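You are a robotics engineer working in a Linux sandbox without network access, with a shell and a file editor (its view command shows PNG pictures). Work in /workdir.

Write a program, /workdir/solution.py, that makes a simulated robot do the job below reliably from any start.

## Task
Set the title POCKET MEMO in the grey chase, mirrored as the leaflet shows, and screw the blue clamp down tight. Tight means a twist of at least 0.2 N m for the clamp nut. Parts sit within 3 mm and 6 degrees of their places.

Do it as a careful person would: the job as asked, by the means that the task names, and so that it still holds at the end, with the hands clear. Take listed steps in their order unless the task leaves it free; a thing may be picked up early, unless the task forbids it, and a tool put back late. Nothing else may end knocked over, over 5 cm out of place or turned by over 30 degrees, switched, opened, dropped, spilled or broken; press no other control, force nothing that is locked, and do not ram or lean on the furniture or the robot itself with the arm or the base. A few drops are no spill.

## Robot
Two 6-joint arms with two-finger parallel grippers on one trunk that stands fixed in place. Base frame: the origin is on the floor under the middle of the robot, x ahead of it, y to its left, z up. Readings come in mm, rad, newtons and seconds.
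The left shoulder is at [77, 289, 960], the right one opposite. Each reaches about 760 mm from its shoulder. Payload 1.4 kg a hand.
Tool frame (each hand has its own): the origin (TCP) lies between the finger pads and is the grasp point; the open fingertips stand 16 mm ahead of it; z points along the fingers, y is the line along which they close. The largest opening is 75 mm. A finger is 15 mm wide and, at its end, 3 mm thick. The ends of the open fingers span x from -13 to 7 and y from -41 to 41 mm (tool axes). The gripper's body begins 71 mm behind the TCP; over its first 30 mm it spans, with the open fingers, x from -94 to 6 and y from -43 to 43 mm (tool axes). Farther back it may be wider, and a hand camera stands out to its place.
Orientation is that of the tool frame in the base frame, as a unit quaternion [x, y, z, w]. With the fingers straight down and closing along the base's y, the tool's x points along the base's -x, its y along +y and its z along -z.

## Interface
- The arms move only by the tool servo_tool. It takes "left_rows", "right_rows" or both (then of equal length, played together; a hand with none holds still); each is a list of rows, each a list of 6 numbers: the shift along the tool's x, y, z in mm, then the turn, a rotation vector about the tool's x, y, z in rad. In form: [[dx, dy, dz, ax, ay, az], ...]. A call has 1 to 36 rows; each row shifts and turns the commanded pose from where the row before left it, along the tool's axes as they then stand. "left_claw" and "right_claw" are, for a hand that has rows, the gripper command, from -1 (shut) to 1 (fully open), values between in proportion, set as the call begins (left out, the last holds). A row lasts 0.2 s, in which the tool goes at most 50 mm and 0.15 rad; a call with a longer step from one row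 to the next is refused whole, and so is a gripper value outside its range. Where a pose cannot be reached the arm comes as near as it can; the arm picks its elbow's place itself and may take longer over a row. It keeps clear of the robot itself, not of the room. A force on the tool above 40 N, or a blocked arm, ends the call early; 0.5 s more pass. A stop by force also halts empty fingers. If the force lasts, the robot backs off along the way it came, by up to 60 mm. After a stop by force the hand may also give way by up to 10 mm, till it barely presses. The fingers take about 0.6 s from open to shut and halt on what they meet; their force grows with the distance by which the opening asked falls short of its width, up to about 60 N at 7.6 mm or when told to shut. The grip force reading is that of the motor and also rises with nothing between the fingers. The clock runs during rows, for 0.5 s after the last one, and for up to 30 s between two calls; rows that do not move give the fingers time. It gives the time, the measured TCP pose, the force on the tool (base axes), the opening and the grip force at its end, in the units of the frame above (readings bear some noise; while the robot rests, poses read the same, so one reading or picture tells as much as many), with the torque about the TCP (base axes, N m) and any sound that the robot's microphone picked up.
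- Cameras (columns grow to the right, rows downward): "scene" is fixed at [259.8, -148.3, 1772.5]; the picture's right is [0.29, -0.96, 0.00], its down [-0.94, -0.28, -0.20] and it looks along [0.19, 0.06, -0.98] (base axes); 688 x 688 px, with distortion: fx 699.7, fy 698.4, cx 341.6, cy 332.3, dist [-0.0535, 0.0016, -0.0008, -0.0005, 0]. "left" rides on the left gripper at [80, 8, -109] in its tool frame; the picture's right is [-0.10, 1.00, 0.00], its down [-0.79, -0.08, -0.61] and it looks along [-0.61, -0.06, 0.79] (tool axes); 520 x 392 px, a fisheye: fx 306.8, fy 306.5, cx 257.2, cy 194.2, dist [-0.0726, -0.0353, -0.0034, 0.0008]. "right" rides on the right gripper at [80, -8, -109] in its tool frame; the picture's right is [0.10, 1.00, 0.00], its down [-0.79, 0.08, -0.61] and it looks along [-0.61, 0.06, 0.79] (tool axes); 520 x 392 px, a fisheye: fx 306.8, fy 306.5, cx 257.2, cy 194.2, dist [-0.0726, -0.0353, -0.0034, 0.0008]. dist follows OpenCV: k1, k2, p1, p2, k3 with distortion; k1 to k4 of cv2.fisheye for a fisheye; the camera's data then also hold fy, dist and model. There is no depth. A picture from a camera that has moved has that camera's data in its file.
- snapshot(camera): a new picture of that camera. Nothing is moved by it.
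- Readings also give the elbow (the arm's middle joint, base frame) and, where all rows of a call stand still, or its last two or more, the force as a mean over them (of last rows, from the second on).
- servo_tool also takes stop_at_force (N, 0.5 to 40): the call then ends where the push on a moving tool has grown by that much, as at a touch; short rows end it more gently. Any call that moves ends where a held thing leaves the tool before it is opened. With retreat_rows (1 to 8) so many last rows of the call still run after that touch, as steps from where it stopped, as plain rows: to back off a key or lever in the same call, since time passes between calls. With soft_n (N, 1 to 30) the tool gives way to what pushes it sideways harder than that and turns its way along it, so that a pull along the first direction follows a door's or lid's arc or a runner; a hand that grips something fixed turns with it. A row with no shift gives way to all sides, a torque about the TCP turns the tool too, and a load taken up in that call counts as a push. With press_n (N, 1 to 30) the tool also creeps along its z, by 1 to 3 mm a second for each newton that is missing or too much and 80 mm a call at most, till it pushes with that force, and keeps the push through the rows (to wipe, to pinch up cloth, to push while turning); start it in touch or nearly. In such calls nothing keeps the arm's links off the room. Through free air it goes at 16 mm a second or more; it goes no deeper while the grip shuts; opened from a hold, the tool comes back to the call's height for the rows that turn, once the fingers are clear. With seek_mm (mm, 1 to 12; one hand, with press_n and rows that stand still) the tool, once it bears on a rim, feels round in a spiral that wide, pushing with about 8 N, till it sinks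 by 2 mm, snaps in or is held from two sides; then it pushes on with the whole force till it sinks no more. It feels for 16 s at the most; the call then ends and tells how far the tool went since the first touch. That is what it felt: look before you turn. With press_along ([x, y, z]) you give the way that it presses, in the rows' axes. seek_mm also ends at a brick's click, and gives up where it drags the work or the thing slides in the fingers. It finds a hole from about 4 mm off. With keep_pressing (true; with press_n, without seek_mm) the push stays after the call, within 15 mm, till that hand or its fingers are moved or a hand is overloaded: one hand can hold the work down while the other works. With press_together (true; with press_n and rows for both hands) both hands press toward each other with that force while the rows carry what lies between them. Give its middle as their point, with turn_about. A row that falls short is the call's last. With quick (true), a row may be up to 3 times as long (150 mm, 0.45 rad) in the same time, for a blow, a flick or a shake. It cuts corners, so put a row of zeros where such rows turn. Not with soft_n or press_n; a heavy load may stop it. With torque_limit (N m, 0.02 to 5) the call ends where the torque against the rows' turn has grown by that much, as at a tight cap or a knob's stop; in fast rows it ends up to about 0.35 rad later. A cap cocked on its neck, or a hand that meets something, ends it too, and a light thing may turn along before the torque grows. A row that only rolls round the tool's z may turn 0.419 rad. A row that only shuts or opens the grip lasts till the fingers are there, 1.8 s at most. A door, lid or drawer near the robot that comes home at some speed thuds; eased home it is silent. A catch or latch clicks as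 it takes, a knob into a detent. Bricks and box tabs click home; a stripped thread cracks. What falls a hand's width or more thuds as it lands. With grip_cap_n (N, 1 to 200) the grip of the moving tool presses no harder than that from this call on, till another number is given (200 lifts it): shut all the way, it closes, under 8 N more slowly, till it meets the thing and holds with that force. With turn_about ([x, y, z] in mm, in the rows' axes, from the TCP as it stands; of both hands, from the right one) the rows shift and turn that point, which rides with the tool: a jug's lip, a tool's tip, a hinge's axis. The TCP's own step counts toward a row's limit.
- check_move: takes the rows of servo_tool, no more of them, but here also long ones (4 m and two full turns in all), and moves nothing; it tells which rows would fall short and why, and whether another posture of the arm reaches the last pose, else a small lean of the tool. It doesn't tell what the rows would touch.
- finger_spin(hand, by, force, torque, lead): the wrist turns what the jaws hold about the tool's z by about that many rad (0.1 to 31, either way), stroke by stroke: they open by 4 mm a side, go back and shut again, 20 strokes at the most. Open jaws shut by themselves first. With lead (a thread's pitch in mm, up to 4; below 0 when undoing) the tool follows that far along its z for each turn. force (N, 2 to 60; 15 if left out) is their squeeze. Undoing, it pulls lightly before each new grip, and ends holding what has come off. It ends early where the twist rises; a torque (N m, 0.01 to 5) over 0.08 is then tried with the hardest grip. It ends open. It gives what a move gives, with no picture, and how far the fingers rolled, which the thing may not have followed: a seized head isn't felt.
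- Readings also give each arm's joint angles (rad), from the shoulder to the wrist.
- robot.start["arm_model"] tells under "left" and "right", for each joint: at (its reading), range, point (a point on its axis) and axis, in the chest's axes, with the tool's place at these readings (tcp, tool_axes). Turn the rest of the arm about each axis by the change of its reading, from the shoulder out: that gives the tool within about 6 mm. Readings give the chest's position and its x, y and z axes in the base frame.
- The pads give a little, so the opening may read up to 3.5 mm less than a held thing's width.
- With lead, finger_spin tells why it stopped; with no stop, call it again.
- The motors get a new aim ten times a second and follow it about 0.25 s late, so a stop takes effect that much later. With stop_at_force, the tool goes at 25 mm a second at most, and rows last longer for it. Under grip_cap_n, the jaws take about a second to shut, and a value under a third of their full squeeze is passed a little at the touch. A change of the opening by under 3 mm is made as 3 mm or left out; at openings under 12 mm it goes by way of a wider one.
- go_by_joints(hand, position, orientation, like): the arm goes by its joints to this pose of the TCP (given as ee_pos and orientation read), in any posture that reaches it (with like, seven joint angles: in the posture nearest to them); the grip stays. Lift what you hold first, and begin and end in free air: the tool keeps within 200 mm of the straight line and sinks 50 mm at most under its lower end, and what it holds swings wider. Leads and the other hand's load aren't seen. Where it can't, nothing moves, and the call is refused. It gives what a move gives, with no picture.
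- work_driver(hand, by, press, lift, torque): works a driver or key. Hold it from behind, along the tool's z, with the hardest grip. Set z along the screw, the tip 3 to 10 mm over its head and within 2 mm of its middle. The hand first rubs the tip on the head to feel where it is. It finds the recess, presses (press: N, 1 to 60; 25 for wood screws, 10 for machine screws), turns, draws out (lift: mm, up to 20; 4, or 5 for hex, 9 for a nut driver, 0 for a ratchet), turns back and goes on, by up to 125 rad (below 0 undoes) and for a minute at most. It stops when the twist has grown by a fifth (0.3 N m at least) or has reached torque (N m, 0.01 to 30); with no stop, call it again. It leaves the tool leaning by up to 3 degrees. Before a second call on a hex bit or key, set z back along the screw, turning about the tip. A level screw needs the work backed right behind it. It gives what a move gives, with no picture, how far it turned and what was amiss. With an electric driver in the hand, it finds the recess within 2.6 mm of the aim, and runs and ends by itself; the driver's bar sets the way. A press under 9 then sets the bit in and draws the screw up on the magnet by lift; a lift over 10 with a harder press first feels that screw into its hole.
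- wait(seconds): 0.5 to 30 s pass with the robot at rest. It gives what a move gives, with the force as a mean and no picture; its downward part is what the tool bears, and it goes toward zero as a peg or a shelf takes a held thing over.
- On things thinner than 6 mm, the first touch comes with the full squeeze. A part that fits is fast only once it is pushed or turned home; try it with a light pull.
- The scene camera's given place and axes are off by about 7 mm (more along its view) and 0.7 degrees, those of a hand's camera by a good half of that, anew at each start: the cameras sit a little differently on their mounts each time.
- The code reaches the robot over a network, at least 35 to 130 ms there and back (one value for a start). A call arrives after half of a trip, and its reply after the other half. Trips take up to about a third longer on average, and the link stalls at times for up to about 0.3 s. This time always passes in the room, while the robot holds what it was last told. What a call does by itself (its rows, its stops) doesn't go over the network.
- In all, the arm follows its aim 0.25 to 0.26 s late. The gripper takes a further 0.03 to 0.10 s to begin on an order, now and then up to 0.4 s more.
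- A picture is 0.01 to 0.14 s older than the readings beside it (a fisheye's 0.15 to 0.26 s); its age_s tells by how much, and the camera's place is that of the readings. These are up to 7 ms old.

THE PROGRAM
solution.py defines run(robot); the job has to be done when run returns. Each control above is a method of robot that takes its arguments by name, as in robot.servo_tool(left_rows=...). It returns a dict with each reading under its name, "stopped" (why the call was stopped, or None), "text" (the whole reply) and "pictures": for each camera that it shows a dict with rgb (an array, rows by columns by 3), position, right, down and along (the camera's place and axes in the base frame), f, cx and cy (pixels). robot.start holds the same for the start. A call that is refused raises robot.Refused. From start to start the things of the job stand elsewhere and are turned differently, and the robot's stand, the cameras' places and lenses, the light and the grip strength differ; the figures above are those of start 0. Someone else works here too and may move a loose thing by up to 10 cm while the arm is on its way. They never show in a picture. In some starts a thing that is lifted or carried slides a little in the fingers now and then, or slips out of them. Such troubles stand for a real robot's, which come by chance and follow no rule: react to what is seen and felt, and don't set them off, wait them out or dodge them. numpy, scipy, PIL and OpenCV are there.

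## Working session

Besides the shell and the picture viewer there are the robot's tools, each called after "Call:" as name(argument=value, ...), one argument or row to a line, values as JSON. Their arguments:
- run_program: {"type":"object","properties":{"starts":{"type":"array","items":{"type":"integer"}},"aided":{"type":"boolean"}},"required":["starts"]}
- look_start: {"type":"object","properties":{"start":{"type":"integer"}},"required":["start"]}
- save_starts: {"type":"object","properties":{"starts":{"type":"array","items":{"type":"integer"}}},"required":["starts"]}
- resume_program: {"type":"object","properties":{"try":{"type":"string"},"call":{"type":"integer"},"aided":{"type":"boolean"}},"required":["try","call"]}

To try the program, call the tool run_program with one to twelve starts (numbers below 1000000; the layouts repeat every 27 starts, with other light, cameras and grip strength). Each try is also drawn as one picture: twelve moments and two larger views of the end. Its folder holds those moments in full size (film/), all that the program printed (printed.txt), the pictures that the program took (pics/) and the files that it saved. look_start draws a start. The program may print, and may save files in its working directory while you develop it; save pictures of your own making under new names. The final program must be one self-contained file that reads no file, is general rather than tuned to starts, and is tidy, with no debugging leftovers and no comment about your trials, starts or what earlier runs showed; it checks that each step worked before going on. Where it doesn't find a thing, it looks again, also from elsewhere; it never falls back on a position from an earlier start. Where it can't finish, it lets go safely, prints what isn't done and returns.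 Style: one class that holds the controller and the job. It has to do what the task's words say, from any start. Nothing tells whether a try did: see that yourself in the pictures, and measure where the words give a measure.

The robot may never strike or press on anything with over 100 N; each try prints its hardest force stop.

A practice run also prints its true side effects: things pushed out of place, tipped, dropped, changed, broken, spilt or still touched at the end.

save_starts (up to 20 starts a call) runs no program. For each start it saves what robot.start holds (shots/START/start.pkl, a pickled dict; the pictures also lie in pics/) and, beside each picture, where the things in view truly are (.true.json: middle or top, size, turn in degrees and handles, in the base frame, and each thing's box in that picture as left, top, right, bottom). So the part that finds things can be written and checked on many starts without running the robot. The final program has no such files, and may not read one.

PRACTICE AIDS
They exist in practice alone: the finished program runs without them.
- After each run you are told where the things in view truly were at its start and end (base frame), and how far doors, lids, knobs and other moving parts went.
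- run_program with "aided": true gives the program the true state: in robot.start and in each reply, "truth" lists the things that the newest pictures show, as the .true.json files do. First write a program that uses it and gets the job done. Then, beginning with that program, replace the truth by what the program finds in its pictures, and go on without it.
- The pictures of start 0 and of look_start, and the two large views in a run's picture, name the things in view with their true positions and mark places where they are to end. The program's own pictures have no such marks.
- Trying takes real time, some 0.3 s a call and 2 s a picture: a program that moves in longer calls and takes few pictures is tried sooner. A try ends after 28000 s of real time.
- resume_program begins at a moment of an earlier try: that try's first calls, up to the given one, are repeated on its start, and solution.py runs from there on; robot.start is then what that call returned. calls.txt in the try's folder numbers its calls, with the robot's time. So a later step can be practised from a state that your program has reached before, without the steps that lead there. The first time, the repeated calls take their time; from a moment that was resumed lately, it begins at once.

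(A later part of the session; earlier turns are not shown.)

```bash
cd /workdir/dev; cat p4.py; cat tail.py
```

```text
# ---------------------------------------------------------------- planning grips

MARGINS = (1, 3, 6, 10)                 # sideways room that a hand may be left
PITCHES = radians([-39, 45])            # beyond these the hand's body or camera meets the table
HOVER = 38.                             # how far above its goal a hand stops to look
SOFTEST = 5.8                           # mm / N; in a softer posture the chase's weight blocks the arm
HANDLES = dict(clamp=CLAMP[0], chase=np.array([[-3.4, -6.35, 0], [19.4, 6.35, RAIL]]))


def handle(kind):
    """The box by which a part is gripped."""
    return HANDLES.get(kind, SHAPES[kind].bounds)


def twins(thing):
    """The turns that leave a part as it is."""
    flips = rot(pi * np.array([0 * Z, Z, X, Y]))
    if thing.kind == 'nut':
        return frame((about(Z, radians(np.arange(0, 360, 15)))[:, None] @ flips[::2]).reshape(-1, 3, 3))
    return frame(flips[:4 if thing.kind == 'spacer' else 2 if thing.kind == 'O' and abs(thing.nick) < 1 else 1])


def levelled(pose):
    """The pose laid on its nearest face."""
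    R = pose[..., :3, :3]
    axis = abs(R[..., 2:, :]).argmax(-1)[..., None]
    up = np.take_along_axis(R * np.sign(R[..., 2:, :]), axis, -1)[..., 0]
    turn = np.cross(up, Z)
    return nudged(pose, np.concatenate([0 * turn, turn / np.sinc(np.arccos(np.minimum(up[..., 2:], 1)) / pi)], -1))


def relief(ground, things):
    """The heights to clear, widened by each of the margins."""
    height = ground.height.astype(np.float32)
    for thing in things:
        for box in SHAPES[thing.kind].boxes if thing.kind in HANDLES else [handle(thing.kind)]:
            np.maximum(height, carry(thing.pose, corners(box))[:, 2].max() - TABLE, out=height, where=footprint(thing.pose, box))
    return np.stack([cv2.dilate(height, disc(margin)) for margin in MARGINS], -1) + TABLE


def hand_points(opening, width):
    """Points on the hand's outside, and on the way that its fingers close."""
    points = []
    for z in (16, 11, 5, -3, -13, -22, -31, -41, -51, -61, -70):
        (flat, thick, _), (flare, _, _) = ([np.interp(-z, -side[:, 2], column) for column in side.T]
                                           for side in (FINGER[::2], FINGER[1::2]))
        across = [width / 2, opening / 2, opening / 2 + thick]
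        points.append(grid(np.linspace(flare, flat, int((flat - flare) / 8) + 2), np.r_[across, np.negative(across)], [z]))
    points += [grid(np.arange(-96, 10, 8), span(48, 8), [-69]), grid([-97], span(48, 8), [-57, -85, -101, -130]),
               grid([64, 80, 97], span(24, 8), [-92, -109, -126])]
    return np.vstack([part.reshape(-1, 3) for part in points])


def room(heights, poses, points):
    """For each pose of these points, how many of the margins they keep."""
    points = carry(poses, points)
    return (points[..., 2:] > lookup(heights, points) + 1).all(-2).sum(-1)


def reach(arm, poses):
    """The leeway that the arm has at the poses and above them."""
    return np.minimum(leeway(solve(arm, poses)), leeway(solve(arm, shifted(poses, HOVER * Z))))


def softness(arm, q):
    """How many mm a newton of load pulls the tool off its command."""
    slopes = jacobian(arm.hand, q)[..., :3, :]
    return norm((slopes * slopes[..., 2:, :] / STIFFNESS).sum(-1), axis=-1)


def unease(leeways, rooms):
    """The cost of working near the joints' limits or near other things."""
    return np.where(leeways > .03, .1 / np.maximum(leeways, .03), np.inf) + np.array([np.inf, 3, 1, .3, 0])[rooms]


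def grip_pose(kind, pose, yaw, pitch, depth, ahead=0.):
    """The tool's pose that has the fingertips this deep below the top of the part's handle."""
    box, R = handle(kind), tool_axes(yaw, pitch)
    place = carry(pose, box.mean(0) + 2.5 * Z * (abs(pose[2, 2]) < .7)) - R[..., 2] * 11 - (R[..., 0].T * ahead).T
    place[..., 2] = extent(kind, pose)[1] - depth - (R[..., 2, :] @ (FINGER[:2] * (1, 0, 1)).T).min(-1)
    return frame(R, place)


def setting_grip(kind):
    """The tool's pose on a part for setting it: over its hole, or above the rails and just behind its leading face."""
    width, _, height = np.ptp(SHAPES[kind].bounds, axis=0)
    if kind == 'clamp':
        return shifted(grip_pose(kind, np.eye(4), pi, 0, height + .5), X * (HOLE[0] - CLAMP[0, :, 0].mean()))
    if kind == 'nut':
        return grip_pose(kind, np.eye(4), pi, 0, height - 3)
    return grip_pose(kind, np.eye(4), pi, 0, height - RAIL - .7, max(9 - width / 2, 1))


def setting_width(kind):
    return np.ptp(SHAPES[kind].boxes[-1, :, 1]) if kind == 'clamp' else np.ptp(SHAPES[kind].bounds[:, 1])


def setting_grips(arm, thing, poses, heights):
    """For each upright pose of a part, its best grip for setting and the cost of that."""
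    width, poses = setting_width(thing.kind), poses[:, None] @ twins(thing)
    tools = levelled(poses) @ setting_grip(thing.kind)
    leeways = np.where(poses[..., 2, 2] > .985, reach(arm, tools), 0)
    rooms = np.zeros(leeways.shape, int)
    rooms[leeways > .03] = room(heights, shifted(tools[leeways > .03], 3 * Z * (thing.kind == 'clamp')), hand_points(width + 16, width))
    costs = unease(leeways, rooms)
    best = np.arange(len(poses)), costs.argmin(1)
    return tools[best], costs[best]


def grips(arm, thing, heights):
    """The best way for the arm to take the part from each side, with the pitch that would then right it."""
    found, box, upright = [], handle(thing.kind), twins(thing)
    sides = [(pose, 1) for pose in thing.pose @ upright if pose[2, 2] > 0] if thing.kind == 'nut' else [
        (max(thing.pose @ upright, key=lambda pose: pose[2, 2]), axis) for axis in range(3)]
    for pose, axis in sides:
        slant = pose[2, axis]
        if abs(slant) > (.1 if thing.kind == 'nut' else .42) or (thing.kind == 'chase' and axis != 1):
            continue
        squeeze = np.r_[0, 0, 0, slant * np.cross(Z, pose[:3, axis])]
        pose = nudged(pose, squeeze)
        width, height = np.ptp(box[:, axis]), abs(pose[2, :3]) @ np.ptp(box, axis=0)
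        for closing in [pose[:3, axis]] if thing.kind == 'nut' else [pose[:3, axis], -pose[:3, axis]]:
            yaw = heading(np.cross(closing, Z))
            twists = dict(nut=[0], chase=span(16, 8)).get(thing.kind, span(24, 12))
            twist, pitch, depth, ahead = grid(radians(twists), np.linspace(*PITCHES, 15),
                                              np.linspace(min(height - 2.5, 13), 6.5, 3), [0, -3, 3]).reshape(-1, 4).T
            squares, middle = grip_pose(thing.kind, pose, yaw, pitch, depth, ahead), carry(pose, box.mean(0))
            tools = frame(about(pose[:3, 0] if thing.kind == 'chase' else Z, twist), middle) @ shifted(squares, -middle)
            leeways, costs, openings = reach(arm, tools), np.full(len(tools), np.inf), np.zeros(len(tools))
            near = np.flatnonzero(leeways > .03)
            for extra in (13,) if thing.kind == 'chase' else (22, 15, 9):
                cost = unease(leeways[near], room(heights, tools[near], hand_points(width + extra, width))) + (22 - extra) / 8
                openings[near[cost < costs[near]]] = width + extra
                costs[near] = np.minimum(costs[near], cost)
            costs += pitch ** 2 + 20 * twist ** 2 + 15 / depth + abs(ahead) / 3 + 30 * slant ** 2
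            if thing.kind == 'chase':
                costs += 2 * np.maximum(softness(arm, solve(arm, tools)) - 4, 0) ** 2 + 20 * (leeways < .065) + 200 * twist ** 2
            ends = [pose, pose @ upright[2]] if thing.kind == 'spacer' and pose[2, 2] < .7 else [pose]
            rightings = [-np.arctan2(closing @ np.cross(end[:3, 2], Z), end[2, 2]) for end in ends if axis != 2]
            rightings = [turn for one in rightings for turn in ((pi / 2, -pi / 2) if abs(one) > 2.4 else (one,))]
            for righting in rightings + [0] * int(pose[2, 2] < .7):
                left = abs(np.clip(pitch + righting, *PITCHES) - pitch - righting)
                total = costs + np.where(left < radians(13), 30 * left ** 2, np.inf)
                best = total.argmin()
                if np.isfinite(total[best]):
                    found.append(Record(arm=arm, tool=tools[best], opening=openings[best], width=width, cost=total[best],
                                        carried=inv(squares[best]) @ nudged(thing.pose, squeeze),
                                        pitch=np.clip(pitch[best] + righting, *PITCHES)))
    return found


def free_spots(kind, ground, heights, keep_out, near):
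    """Roomy places on the bare table with their costs, the nearest first."""
    free = ground.bare & ~keep_out & (heights[..., 0] <= TABLE)
    gap = cv2.distanceTransform(np.uint8(np.pad(free[1:], ((1, 0), (0, 0)))), cv2.DIST_L2, 5)
    spots = grid(np.arange(240, 640, 28), span(448, 28), [TABLE]).reshape(-1, 3)
    spots = spots[lookup(gap, spots) > norm(SHAPES[kind].high) + 14]
    costs = norm(spots[:, :2] - near, axis=1) / 100 + 60 / lookup(gap, spots)
    return spots[np.argsort(costs)], np.sort(costs)


def set_down(grip, thing, spots, heights, setter):
    """The best place to put a part that is held so: ready for the setter's grip, or else lying across its arm."""
    handy = np.flatnonzero(norm((spots[0] - SHOULDER[grip.arm.hand])[:, :2], axis=1) < 540)[:60]
    places, place_costs = (np.repeat(values[handy], 15, 0) for values in spots)
    yaws = heading(places - SHOULDER[grip.arm.hand]) + np.tile(np.linspace(-2.1, 2.1, 15), len(handy))
    tools = frame(tool_axes(yaws, grip.pitch))
    poses = tools @ grip.carried
    shifts = places - poses[:, :3, 3]
    shifts[:, 2] = TABLE - extent(thing.kind, poses[0])[0]
    tools, poses = shifted(tools, shifts), levelled(shifted(poses, shifts))
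    leeways = reach(grip.arm, tools)
    near = np.flatnonzero(leeways > .06)
    if not len(near):
        return None
    tools, poses = tools[near], poses[near]
    rooms = room(heights, shifted(tools, 3 * Z * (thing.kind == 'clamp')), hand_points(grip.width + 12, grip.width))
    costs = place_costs[near] + unease(leeways[near], rooms) + 11 * (1 - (poses[0] @ twins(thing))[:, 2, 2].max())
    costs += np.minimum(2 * setting_grips(setter, thing, poses, heights)[1], 9)
    costs += 3 * (poses[:, :3, 2] * about(Z, heading(poses[:, :3, 3] - SHOULDER[setter.hand]))[..., 0]).sum(1) ** 2
    best = costs.argmin()
    return Record(tool=tools[best], pose=poses[best], cost=costs[best]) if np.isfinite(costs[best]) else None


# ---------------------------------------------------------------- planning the chase's place

KNURL = 10.         # the fingertips' height in the chase when they turn the nut, clear of the clamp's tongue
STROKE_END = 1.7    # how far the hand rolls either way on the nut


def seats():
    """The parts with their poses in the chase, in the leaflet's order."""
    for y, row in ((SLOT, 'POCKET'), (-SLOT, ['spacer', *'MEMO', 'spacer'])):
        for kind, end in zip(row, WALL - np.cumsum([WIDTH[kind] for kind in row])):
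            yield kind, frame(p=(end + WIDTH[kind] / 2, y, SHAPES[kind].high[2]))
    yield 'clamp', frame(p=(STUD[0] - HOLE[0], 0, SHAPES['clamp'].high[2]))
    yield 'nut', frame(p=(*STUD[:2], np.ptp(CLAMP[1, :, 2]) + NUT_HEIGHT / 2))


def on_stud(arm, stud, rolls):
    """Tool poses with the fingertips about this point of the stud."""
    R = tool_axes(heading(stud - SHOULDER[arm.hand]) + rolls)
    return frame(R, stud + 1.5 * R[..., 0] + FINGER[0, 2] * Z)


def awkwardness(arm, poses):
    """How ill the arm works at a chase that lies so; it does best with the end wall facing its shoulder."""
    out = poses[..., :3, 3] - SHOULDER[arm.hand]
    askew = wrapped(heading(-poses[..., :3, 0]) - heading(out))
    tools = np.concatenate([poses[..., None, :, :] @ [seat @ setting_grip(kind) for kind, seat in list(seats())[::6]],
                            on_stud(arm, carry(poses, [[*STUD[:2], KNURL]]), np.array([-STROKE_END, STROKE_END]))], -3)
    cramp = np.maximum(.1 - leeway(solve(arm, tools)).min(-1), 0)
    return (askew / .35) ** 2 + (np.maximum(abs(norm(out[..., :2], axis=-1) - 345) - 25, 0) / 20) ** 2 + (cramp / .025) ** 2


def on_bare_table(ground, poses, margin):
    """Whether a chase at these poses has that much bare table round it."""
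    body = grid(*[np.linspace(-half, half, 15) for half in CHASE[0, 1, :2] + margin], [0]).reshape(-1, 3)
    return lookup(ground.bare, carry(poses, body)).all(-1)


def in_the_way(pieces, poses):
    """The pieces that a chase at one of these poses would come too near to."""
    return [piece for piece in pieces if (abs(carry(inv(poses), piece.pose[:3, 3])[..., :2])
                                          < CHASE[0, 1, :2] + norm(SHAPES[piece.kind].high[:2]) + 14).all(-1).any()]


def sites(arms, ground, pieces):
    """Places for the chase, each with its cost and the pieces that stand in the way."""
    for arm in arms:
        swing, out, askew = grid(radians(np.arange(-25, 61, 4)), np.arange(290, 411, 15), span(3, .2)).reshape(-1, 3).T
        swing = swing * -SIDE[arm.hand]
        places = SHOULDER[arm.hand] * (1, 1, 0) + about(Z, swing)[..., 0] * out[:, None] + (TABLE + FLOOR) * Z
        poses = frame(about(Z, swing + askew + pi), places)
        poses = poses[on_bare_table(ground, poses, 12)]
        for pose, cost in zip(poses, awkwardness(arm, poses)):
            blockers = in_the_way(pieces, pose)
            yield Record(pose=pose, blockers=blockers, cost=cost + 1.5 * len(blockers))


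def haul(holds, chase, places, heights):
    """The best way to carry the chase to one of the sites, clear of all; None if there is none."""
    body, start, best = grid(span(90, 9), span(43, 8.6), [0]).reshape(-1, 3), levelled(chase.pose), None
    holds = [grip for grip in holds if softness(grip.arm, solve(grip.arm, grip.tool)) < SOFTEST]
    for site in sorted(places, key=lambda site: site.cost):
        if best and site.cost > best.cost - 3:
            break
        step = between(start, site.pose)
        for grip, turn in product(holds, (step[5], step[5] - np.sign(step[5]) * 2 * pi)):
            poses = nudged(start, np.linspace(0, 1, 25)[:, None] * np.r_[step[:2], 0, 0, 0, turn])
            lift = lookup(heights[..., -1], carry(poses, body)).max() - TABLE + 20
            cost = site.cost + grip.cost + lift / 20 + norm(step[:2]) / 150 + abs(turn) / 3
            if not best or cost < best.cost:
                tools = poses @ inv(start) @ grip.tool
                path = solve(grip.arm, shifted(tools, lift * Z))
                if min(leeway(path).min(), reach(grip.arm, tools[-1])) > .05 and softness(grip.arm, path).max() < SOFTEST:
                    best = Record(grip=grip, tools=tools, lift=lift, end=site.pose, blockers=site.blockers, cost=cost)
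    return best


def tug(holds, chase, ground, pieces):
    """The best way to draw a chase that lies too far out to be lifted nearer over the table; None if there is none."""
    start, ways = levelled(chase.pose), []
    for grip, swerve, length in product(holds, span(1.2, .15), range(50, 131, 20)):
        inward = about(Z, heading(SHOULDER[grip.arm.hand] - start[:3, 3]) + swerve)[:, 0]
        poses = shifted(start, np.outer(np.linspace(0, length, 9), inward))
        tools = poses @ inv(start) @ grip.tool
        path, blockers = solve(grip.arm, tools), in_the_way(pieces, poses[3:])
        first, last = softness(grip.arm, path[[0, -1]])
        if on_bare_table(ground, poses[1:], 1).all() and leeway(path).min() > .03 and last < first - .4:
            cost = grip.cost / 4 + 5 * max(last, 4.5) + 1.5 * len(blockers)
            ways.append(Record(grip=grip, tools=tools, lift=0, end=poses[-1], blockers=blockers, cost=cost))
    return min(ways, key=lambda way: way.cost, default=None)


# ---- development logging
import pickle, time, traceback, functools
np.set_printoptions(precision=1, suppress=True, linewidth=200)
LOG, OUT, ST = [], open('dev.txt', 'w'), Record(plain={'servo_tool': '', 'go_by_joints': ''}, t=0, n=0, pic=0, depth=0, truth=None, t0=time.time(), me=None)
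def say(*a): print('%5.0f p%03d ' % (ST.t, ST.pic) + ' ' * ST.depth + ' '.join(map(str, a)), file=OUT, flush=True)
def pp(T): return '(%.1f %.1f %.1f y%.1f t%.1f)' % (*T[:3, 3], np.degrees(heading(T[:3, 0])), np.degrees(np.arccos(np.clip(abs(T[2, 2]), 0, 1))))
def dd(d): return '[%.1f %.1f %.1f|%.1f %.1f %.1f]' % (*d[:3], *np.degrees(d[3:]))
def true_of(pose):
    c = [t for t in ST.truth or [] if 'centre' in t and norm(np.array(t['centre'][:2]) - pose[:2, 3]) < 12 and 'board' not in t['name']]
    return ' T:%s %s y%d t%d' % (c[0]['name'][:8], (np.array(c[0]['centre']) - pose[:3, 3]).round(1), c[0]['yaw'], c[0]['tilt']) if c else ''
def slim(x):
    if isinstance(x, Record): return Record(**{k: slim(v) for k, v in vars(x).items() if k not in ('marks', 'grip', 'rgb', 'tone', 'field', 'free', 'change', 'ground')})
    if isinstance(x, list): return [slim(v) for v in x]
    return x.copy() if isinstance(x, np.ndarray) else x
class Spy:
    def __init__(s, r):
        s.r = r; s.start = dict(r.start); s.Refused = r.Refused
        if len(s.start.get('pictures') or ()) < 2:
            s.start = dict(r.wait(seconds=.5)); s.start['pictures'] = {h: r.snapshot(camera=h)['pictures'][h] for h in SIDE}; ST.pic = 2
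    def __getattr__(s, name):
        def f(**k):
            r = getattr(s.r, name)(**k); ST.n += 1; ST.t = r.get('clock', ST.t); ST.last = r if 'clock' in r else ST.last
            if name == 'snapshot': ST.pic += 1; ST.truth = r.get('truth')
            extra = '|'.join(l for l in r['text'].split('\n') if not l.startswith(('left_', 'right_', 'chest', 'left j', 'right j', 'clock', 'truth', 'stops so')))
            if name not in ('snapshot', 'wait', 'check_move') and extra.strip('|') and ST.plain.setdefault(name, extra if name in ('servo_tool', 'go_by_joints') else '') != extra:
                say('SAYS', name, {a: b for a, b in k.items() if 'rows' not in a and a not in ('position', 'orientation')} or '', extra)
            return r
        return f
def wrap(name, before=None, after=None):
    g = getattr(Typesetter, name, None)
    if g is None: return
    def f(s, *a, **k):
        t = before and before(s, *a, **k)
        if t: say(name, t)
        ST.depth += 1
        try: r = g(s, *a, **k)
        finally: ST.depth -= 1
        if after: say(name, after(s, r, *a, **k))
        return r
    setattr(Typesetter, name, f)
def snapped(s, v, arm): LOG.append(('view', ST.pic, slim(v), slim(s.things), ST.truth)); return v
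_snap = Typesetter.snap
Typesetter.snap = lambda s, arm: snapped(s, _snap(s, arm), arm)
_search = search
def search(*a, **k): ST.fit = _search(*a, **k); return ST.fit
_require = require
def require(c, t):
    if not c: say('TROUBLE', t, 'lastfit %.2f/%d' % (ST.fit.score, ST.fit.count) if hasattr(ST, 'fit') else ''); LOG.append(('trouble', ST.pic, t))
    _require(c, t)
def found(s, r, views, near):
    LOG.append(('survey', ST.pic, slim(views), slim(s.things), Record(**{k: slim(v) if k == 'chase' else np.float16(v) if v.dtype == float else v for k, v in vars(s.ground).items()}), slim(s.arms)))
    return ' '.join('%s%s' % (t.kind, pp(t.pose).split(' t')[0] + ('L)' if abs(t.pose[2, 2]) < .9 else ')')) for t in s.things if t.seat is None) + ' call %d' % ST.n
wrap('find_all', after=found)
wrap('track', after=lambda s, r, v, t, *a, **k: LOG.append(('fit', ST.pic, slim(r))) or '%s %.2f/%d %s%s' % (t.kind, r.score, r.count, pp(r.pose), true_of(r.pose)))
wrap('check_grip', after=lambda s, r, v: LOG.append(('fit', ST.pic, slim(r))) or '%.2f/%d w%.1f at %s pitch %.1f%s' % (r.score, r.count, v.arm.opening, v.arm.carried[:3, 3], np.degrees(np.arctan2(v.arm.carried[0, 2], -v.arm.carried[2, 2])), true_of(r.pose)))
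wrap('glide', before=lambda s, arm, *g, **k: setattr(ST, 'q0', arm.q), after=lambda s, r, arm, *goals, **k: LOG.append(('glide', ST.pic, arm.hand, ST.q0, arm.q, arm.command, k.get('free', True), arm.load, solve(arm, goals[-1]))) or 'miss %s%s' % (dd(between(s.tool(arm), goals[-1])), ' load %.1f' % arm.load if arm.load else ''))
wrap('twist', after=lambda s, r, arm, roll, tips, pace: '%.2f tq %.2f trail %.0f w %.1f' % (roll, r, (arm.command - arm.q)[5] * 1e3, arm.opening))
wrap('take', before=lambda s, g, t: '%s %s %s tool %s open %d cost %.1f call %d' % (t.kind, g.arm.hand, pp(t.pose), pp(g.tool), g.opening, getattr(g, 'cost', 0), ST.n))
wrap('put', before=lambda s, arm, tool: pp(tool))
wrap('move_chase', before=lambda s, w: 'lift %d to %s' % (w.lift, pp(w.tools[-1])))
wrap('fill', before=lambda s, k, seat: '%s ======== call %d' % (k, ST.n))
wrap('confirm', after=lambda s, r, t, seat: '%s OFF %s' % (t.kind, dd(between(seat, t.seat))))
wrap('identify', after=lambda s, r, t: t.kind)
wrap('steer', after=lambda s, r, arm, *p, **k: 'to %s lack %s' % (np.array(p[-1]), r))
wrap('sight', after=lambda s, r, arm: dd(between(np.eye(4), r)))
wrap('screw_down', before=lambda s, seat: '======== call %d' % ST.n)
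_nick = nick_depth
def nick_depth(v, pose, side): r = _nick(v, pose, side); say('nick side %d depth %.3f detail %.2f' % (side, r, facing(v, pose, (0, side * 8.5, -6), side * Y))); return r
def run(robot):
    me = ST.me = Typesetter(Spy(robot))
    try: DEV(me)
    except Exception: say(traceback.format_exc())
    finally:
        say('END real %.0f s cpu %.0f calls %d' % (time.time() - ST.t0, time.process_time(), ST.n), [(a.leads * 1e3).round() for a in me.arms])
        pickle.dump(LOG, open('log.pkl', 'wb'))
ATTEMPTS = 9
def print(*a, **k):
    import builtins, sys
    if 'file' in k: return builtins.print(*a, **k)
    if sys.exc_info()[0] not in (None, RuntimeError): say('TROUBLE CRASH', traceback.format_exc())
    say('PRINT', *a)
def DEV(me): me.work()
```

```bash
cd /workdir/dev; cat d; ./d 032 9 | grep -n "TROUBLE\|SAYS\|====\|find_all\|take " | cut -c1-420 | head -70
```

```text
#!/bin/bash
# d run start [from-pic [to-pic]] : dev log without survey lists and tracebacks
f=$(ls -d /workdir/runs/$1*_start$2)/dev.txt
awk -v a=${3:-0} -v b=${4:-9999} '/^ *[0-9]+ p[0-9]+/{n=substr($2,2)+0; if(n>=a&&n<=b) print}' $f | grep -v Traceback | sed -E 's/(find_all).*( call [0-9]+)/\1\2/; s/^ +//; s/ +/ /g; s/T:(letter|type|line|clamp) /T:/' | cut -c1-${W:-170}
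1:56 p024 find_all call 60
3:56 p024 take chase right (435.8 -65.3 753.0 y-1.0 t0.3) tool (442.1 -65.4 772.4 y179.0 t9.0) open 25 cost 3.0 call 60
15:133 p028 fill P ======== call 84
16:133 p028 TROUBLE no hand gets at the P lastfit 0.45/312
19:216 p055 find_all call 156
20:216 p055 fill P ======== call 156
21:216 p055 TROUBLE no hand gets at the P lastfit -0.50/0
23:323 p082 find_all call 227
24:323 p082 fill P ======== call 227
25:323 p082 take block left (686.9 54.4 748.4 y-52.9 t90.0) tool (677.8 59.0 765.6 y139.1 t45.0) open 45 cost 7.4 call 227
26:359 p083 TROUBLE the block is not where it was lastfit 0.34/76
29:439 p110 find_all call 303
30:439 p110 fill P ======== call 303
31:439 p110 TROUBLE no hand gets at the P lastfit 0.22/264
33:545 p137 find_all call 373
34:545 p137 fill P ======== call 373
35:545 p137 TROUBLE no hand gets at the P lastfit 0.66/21
```

```bash
cd /workdir/dev; cat p0.py
```

```text
"""Sets the title POCKET MEMO in the chase and screws the clamp down.

Lengths are in mm, angles in rad, poses are 4 x 4 matrices in the base frame.
"""
from contextlib import suppress
from itertools import product
from types import SimpleNamespace as Record

import cv2
import numpy as np
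from numpy import pi, radians
from numpy.linalg import inv, norm
from scipy import ndimage
from scipy.spatial.transform import Rotation

# ---------------------------------------------------------------- geometry

X, Y, Z = np.eye(3)


def rot(vector):
    """Rotation matrices of one or many rotation vectors."""
    vector = np.asarray(vector, float)
    return Rotation.from_rotvec(vector.reshape(-1, 3)).as_matrix().reshape(vector.shape + (3,))


def about(axis, angle):
    return rot(np.multiply.outer(angle, axis))


def frame(R=np.eye(3), p=(0, 0, 0)):
    p = np.asarray(p, float)
    T = np.zeros(np.broadcast_shapes(R.shape[:-2], p.shape[:-1]) + (4, 4))
    T[..., :3, :3], T[..., :3, 3], T[..., 3, 3] = R, p, 1
    return T


def carry(T, points):
    """Points of a frame, given in its parent; many frames give many sets of points."""
    return np.asarray(points) @ np.swapaxes(T[..., :3, :3], -1, -2) + (T[..., None, :3, 3] if T.ndim > 2 else T[:3, 3])


def nudged(T, step):
    """The pose shifted, and turned about its own origin, along the parent's axes."""
    step = np.asarray(step, float)
    return frame(rot(step[..., 3:]) @ T[..., :3, :3], T[..., :3, 3] + step[..., :3])


def between(A, B):
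    """The step that nudges A to B."""
    R = B[..., :3, :3] @ np.swapaxes(A[..., :3, :3], -1, -2)
    turn = Rotation.from_matrix(R.reshape(-1, 3, 3)).as_rotvec().reshape(R.shape[:-1])
    return np.concatenate([B[..., :3, 3] - A[..., :3, 3], turn], -1)


def shifted(T, shift):
    return frame(T[..., :3, :3], T[..., :3, 3] + shift)


def heading(vector):
    return np.arctan2(vector[..., 1], vector[..., 0])


def wrapped(angle, period=2 * pi):
    return (angle + period / 2) % period - period / 2


def grid(*axes):
    return np.stack(np.meshgrid(*axes, indexing='ij'), -1).astype(float)


def span(half, step):
    return np.arange(-round(half / step), round(half / step) + 1) * step


# ---------------------------------------------------------------- the arms

SIDE = {'left': 1, 'right': -1}
SHOULDER = {hand: np.array([60., 300 * side, 960]) for hand, side in SIDE.items()}
UPPER_ARM, FOREARM, ELBOW_BEND, WRIST, TCP = 264, 252.24, .2401, 74, np.array([44, 0, 166.25])
DOWN = np.diag([-1., 1, -1])
LOWEST = np.array([-2.5, -1.53, .27, -1.53, -1.53, -2.055])
HIGHEST = np.array([2.5, 2.05, 3.05, 1.53, 1.53, 2.055])
STIFFNESS = np.array([80, 80, 80, 10, 10, 10]) * 1e3    # N mm / rad
FRICTION = np.array([6, 22, 16, 10, 8, 10]) * 1e-3      # how far a joint trails its command
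LAG = np.array([0, 0, 0, .45, .45, .45])                # rows by which the wrist follows later than the arm
PLAY = np.array([2.2, 0, 0, 0, 1.8, 2.8]) * 1e-3        # lost at each change of direction, unseen by the readings
SLACK = np.array([1.6, 1.5, 1.2, 2.7, 1.7, 2.2]) * 1e-3  # what remains unknown of a joint in any one posture
FINGER = np.array([[5.5, 2.5, 16], [-8, 2.5, 16], [6.5, 7, -13], [-28, 7, -13], [6.5, 23, -51], [-62, 23, -51],
                   [6.5, 23, -70], [-94, 23, -70]])     # outer corners of a finger's cross sections
HULL = np.vstack([FINGER + 37.5 * Y, (FINGER + 37.5 * Y) * (1, -1, 1), [103, 0, -124], [80, 0, -107]])    # camera last
PLATE, POST = np.array([96, -98]), 95    # from a shoulder: front and top of the plate under it, and its own radius


def wrist_place(q):
    """The wrist from the shoulder, for the joints: swing, shoulder, elbow, wrist pitch, wrist yaw, roll."""
    angles = np.cumsum(q[..., 1:4], -1) - (0, ELBOW_BEND, 0)
    out, up = 20 + np.sin(angles) @ (UPPER_ARM, FOREARM, WRIST), np.cos(angles) @ (UPPER_ARM, FOREARM, WRIST)
    return np.stack([out * np.cos(q[..., 0]), out * np.sin(q[..., 0]), up], -1)


def forward(hand, q):
    R = about(Z, q[..., 0]) @ about(Y, q[..., 1:4].sum(-1) - pi) @ about(X, q[..., 4]) @ about(Z, q[..., 5]) @ DOWN
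    return frame(R, SHOULDER[hand] + wrist_place(q) + R @ TCP)


def inverse(hand, T):
    """Joints for a tool pose; out of reach the elbow comes out beyond its limit."""
    R = T[..., :3, :3]
    wrist = T[..., :3, 3] - R @ TCP - SHOULDER[hand]
    swing = heading(wrist)
    M = about(Z, -swing) @ R @ DOWN
    tilt = pi + np.arctan2(M[..., 0, 2], M[..., 2, 2])
    out = norm(wrist[..., :2], axis=-1) - 20 - WRIST * np.sin(tilt)
    up = wrist[..., 2] - WRIST * np.cos(tilt)
    cosine = (out ** 2 + up ** 2 - UPPER_ARM ** 2 - FOREARM ** 2) / (2 * UPPER_ARM * FOREARM)
    bend = np.arccos(np.clip(cosine, -1, 1))
    shoulder = np.arctan2(out, up) - np.arctan2(FOREARM * np.sin(bend), UPPER_ARM + FOREARM * np.cos(bend))
    elbow = bend + ELBOW_BEND - np.maximum(cosine - 1, 0)
    return np.stack([swing, shoulder, elbow, tilt - shoulder - elbow, -np.arcsin(np.clip(M[..., 1, 2], -1, 1)),
                     np.arctan2(M[..., 1, 0], M[..., 1, 1])], -1)


def clearance(q):
    """How far the hand stays from the robot's body."""
    points = carry(forward('left', q), HULL) - SHOULDER['left']
    beyond = points[..., ::2] - PLATE
    plate = norm(np.maximum(beyond, 0), axis=-1) + np.minimum(beyond.max(-1), 0)
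    return np.minimum(plate.min(-1) - 10, norm(points[..., -1, :2], axis=-1) - POST)


def leeway(q):
    """How far the joints stay from their limits, the elbow from straight and the hand from the body."""
    bend = q[..., 2] - ELBOW_BEND
    return np.minimum.reduce([np.minimum(q - LOWEST, HIGHEST - q)[..., [0, 1, 3, 4, 5]].min(-1),
                              .3 * bend * np.maximum(bend, .3) - .1 * (bend < 0), (clearance(q) - 18) / 150])


def drag(q):
    """How the joints' friction grows with the weight that they bear."""
    return np.array([1, norm(wrist_place(q)[:2]) / 400, 1, 1 + abs(np.sin(q[1:4].sum())), 1, 1])


def jacobian(hand, q):
    q = q[..., None, :]
    return np.swapaxes(between(forward(hand, q), forward(hand, q + 1e-4 * np.eye(6))), -1, -2) / 1e-4


def tool_axes(yaw, pitch=0.):
    """Fingers down, the camera behind them as seen along yaw; pitch swings the fingertips ahead."""
    return about(Z, yaw) @ about(Y, -np.asarray(pitch)) @ DOWN


# ---------------------------------------------------------------- the parts

TABLE, BOARD = 740., 8.
DEPTH, TYPE_HEIGHT, RELIEF, STROKE, CAP = 17., 23., 1.9, 2.6, 6.5
NICK = -6.    # the height of the groove in the side that a letter's foot points to, from its middle
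WIDTH = dict(P=12, O=14, C=13, K=13, E=12, T=12, M=16, R=12, F=11, spacer=9)


def arc(x, y, radius, start, end):
    return [(x + radius * np.cos(a), y + radius * np.sin(a)) for a in radians(np.linspace(start, end, 17))]


GLYPHS = dict(  # half width and strokes of the mirrored faces
    P=(5.3, [[(4, -7), (4, 7)], [(4, 5.2)] + arc(-1.05, 2.25, 2.95, 90, 270) + [(4, -.7)]]),
    O=(6.5, [arc(0, 0, 5.2, 0, 360)]),
    C=(5.6, [arc(-.9, 0, 5.2, -125, 125)]),
    K=(6.2, [[(4.8, -7), (4.8, 7)], [(3.8, -1.3), (-5, 7)], [(.5, 1), (-5.6, -7)]]),
    E=(5.15, [[(3.85, -7), (3.85, 7)], [(4, 5.2), (-6, 5.2)], [(4, 0), (-2.9, 0)], [(4, -5.2), (-6, -5.2)]]),
    T=(5.5, [[(0, -7), (0, 5)], [(-6, 5.2), (6, 5.2)]]),
    M=(7.3, [[(-6, -7), (-6, 7)], [(6, -7), (6, 7)], [(-5.6, 7), (0, -3.2), (5.6, 7)]]),
    R=(5.5, [[(4.2, -7), (4.2, 7)], [(4, 5.2)] + arc(-1.25, 2.25, 2.95, 90, 270) + [(4, -.7)],
             [(-.6, -1), (-4.6, -7)]]),
    F=(4.85, [[(3.55, -7), (3.55, 7)], [(4, 5.2), (-6, 5.2)], [(4, -.2), (-2.7, -.2)]]))


def glyph_image(letter, scale=10):
    """The glyph on a 24 mm square, indexed by x and y."""
    half, strokes = GLYPHS[letter]
    image = np.zeros((24 * scale + 1,) * 2, np.uint8)
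    for stroke in strokes:
        corners = np.round((np.array(stroke)[:, ::-1] + 12) * scale).astype(np.int32)
        cv2.polylines(image, [corners], False, 1, round(STROKE * scale) - 1)
    return image * (abs(grid(*[span(12, 1 / scale)] * 2)) <= (half, CAP)).all(-1).astype(np.float32)


def glyph_bank(yaws):
    """Sample points, and for each letter and yaw the weights and the normalised pattern there."""
    points = grid(span(10, 1), span(10, 1), [0]).reshape(-1, 3)
    points = points[norm(points, axis=1) < 10.1]
    local = (points @ about(Z, yaws))[..., :2]
    weights, patterns = [], []
    for letter in GLYPHS:
        image = cv2.GaussianBlur(glyph_image(letter), (0, 0), 7)
        pattern = ndimage.map_coordinates(image, np.moveaxis((local + 12) * 10, -1, 0), order=1)
        weight = np.clip((np.array([WIDTH[letter], DEPTH]) / 2 + .3 - abs(local)).min(-1), .04, 1)
        weight /= weight.sum(1, keepdims=True)
        pattern -= (weight * pattern).sum(1, keepdims=True)
        weights.append(weight)
        patterns.append(weight * pattern / np.sqrt((weight * pattern ** 2).sum(1, keepdims=True)))
    return Record(points=points, yaws=yaws, weights=np.float32(weights), patterns=np.float32(patterns))


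BANK = glyph_bank(radians(np.arange(0, 360, 7.5)))


def glyph_match(samples):
    """Correlation and contrast of sampled brightness with every letter at every yaw."""
    weights, patterns = (a.reshape(-1, a.shape[-1]).T for a in (BANK.weights, BANK.patterns))
    samples = samples - samples.mean(-1, keepdims=True)
    spread = np.sqrt(np.maximum(samples ** 2 @ weights - (samples @ weights) ** 2, 0) + 4)
    shape = samples.shape[:-1] + BANK.weights.shape[:2]
    return (samples @ patterns / spread).reshape(shape), spread.reshape(shape)


# ---------------------------------------------------------------- pictures

CORNER, CELLS = np.array([170., -640.]), (600, 1280)   # the mapped part of the table, 1 mm a cell


def lens(view, angle):
    k, square = view.dist, angle * angle
    return angle * (1 + square * (k[0] + square * (k[1] + square * (k[2] + square * k[3]))))


def project(view, points, T=None):
    """Pixels of points given in the base frame, or in the frame T."""
    points = carry(inv(view.pose) if T is None else inv(view.pose) @ T, points)
    radius = np.hypot(points[..., 0], points[..., 1]) + 1e-9
    scale = lens(view, np.minimum(np.arctan2(radius, points[..., 2]), 1.25)) / radius
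    return points[..., :2] * scale[..., None] * view.focal + view.centre


def sample(image, pixels, border=cv2.BORDER_REPLICATE):
    places = np.float32(pixels).reshape(-1, pixels.shape[-2], 2)
    return cv2.remap(image, places, None, cv2.INTER_LINEAR, borderMode=border).reshape(pixels.shape[:-1] + image.shape[2:])


def clear(view, pixels):
    """Whether these pixels show the room, not the fingers or the picture's rim."""
    return sample(view.free, pixels, cv2.BORDER_CONSTANT) > .5


def in_the_open(view, points, margin):
    """Whether the boards and the clutter leave these points in sight, by this margin."""
    if view.ground is None:
        return True
    rays = view.pose[:3, 3] - points
    ways = points + rays / norm(rays, axis=1, keepdims=True) * np.geomspace(1.5, 35, 9)[:, None, None]
    return (ways[..., 2] - margin > TABLE + np.minimum(lookup(view.ground.height, ways), 20)).all(0)


def free_pixels(view, tool, opening, margin):
    """Mask of what the hand leaves open; tool is the tool's pose in the base frame."""
    rows, columns = view.rgb.shape[:2]
    hidden = np.zeros((rows, columns), np.uint8)
    for side in (1, -1):
        for i in (0, 2, 4):
            outer = FINGER[i:i + 4]
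            corners = (np.vstack([outer, outer * (1, 0, 1)]) + Y * opening / 2) * (1, side, 1)
            cv2.fillConvexPoly(hidden, cv2.convexHull(np.int32(project(view, corners, tool).round())), 1)
    hidden[int(view.centre[1] + .26 * view.focal[1]):] = 1
    hidden = cv2.dilate(hidden, cv2.getStructuringElement(cv2.MORPH_ELLIPSE, (2 * margin + 1,) * 2))
    inside = norm((grid(range(rows), range(columns))[..., ::-1] - view.centre) / view.focal, axis=-1) < .86
    return np.float32(np.pad((inside & (hidden == 0))[2:-2, 2:-2], 2))


def hide(view, thing):
    """Leaves a part out of all further fits in the view."""
    for box in SHAPES[thing.kind].boxes:
        outer = project(view, corners(box + [[-1.5], [1.5]]), thing.pose)
        cv2.fillConvexPoly(view.free, cv2.convexHull(np.int32(outer.round())), 0)
    view.field = None


def from_above(view, height):
    """The picture laid flat on a level plane, and how many pixels fall on a mm there."""
    points = grid(*[CORNER[i] + np.arange(1.5, CELLS[i], 4) for i in (0, 1)], [height])[:, :, 0]
    ray = view.pose[:3, 3] - points
    detail = view.focal[0] * ray[..., 2] / (ray ** 2).sum(-1)
    pixels, detail = (cv2.resize(np.float32(a), CELLS[::-1]) for a in (project(view, points), detail))
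    return sample(view.rgb, pixels), detail * clear(view, pixels)


def peaks(image, gap, least, most):
    """Cells of the strongest local maxima, one of each tie."""
    image = image + np.linspace(0, 1e-6, image.size).reshape(image.shape)
    cells = np.argwhere((image > least) & (image >= cv2.dilate(image, np.ones((gap, gap)))))
    return cells[np.argsort(-image[tuple(cells.T)])[:most]]


def read_letters(view, height):
    """The glyphs that face up at about this height, each as its letter, its pose from the camera and a score."""
    picture, detail = from_above(view, height)
    red = np.float32(picture[..., 0])
    strokes = cv2.morphologyEx(cv2.GaussianBlur(red, (0, 0), .6), cv2.MORPH_TOPHAT, np.ones((5, 5)))
    gaps = cv2.morphologyEx(cv2.GaussianBlur(red, (0, 0), .6), cv2.MORPH_BLACKHAT, np.ones((9, 9)))
    usable = cv2.erode(detail, np.ones((13, 13))) > .5
    busy = np.sqrt(cv2.GaussianBlur(strokes, (0, 0), 4) * cv2.GaussianBlur(gaps, (0, 0), 4)) * usable
    found = []
    offsets = grid(span(4, 1), span(4, 1)).reshape(-1, 2)
    for cell in peaks(busy, 11, 5, 40):
        scores, _ = glyph_match(sample(red, (cell + offsets[:, None] + BANK.points[:, :2])[..., ::-1]))
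        if scores.max() < .55:
            continue
        cells = cell + offsets[scores.max((1, 2)).argmax()] + offsets / 4
        scores, spread = glyph_match(sample(red, (cells[:, None] + BANK.points[:, :2])[..., ::-1]))
        best = place, letter, yaw = np.unravel_index(scores.argmax(), scores.shape)
        if scores[best] > .7 and spread[best] > 8:
            pose = frame(about(Z, BANK.yaws[yaw]), [*(CORNER + cells[place]), height])
            found.append(Record(kind=list(GLYPHS)[letter], local=inv(view.pose) @ pose, score=scores[best], view=view))
    return found
```

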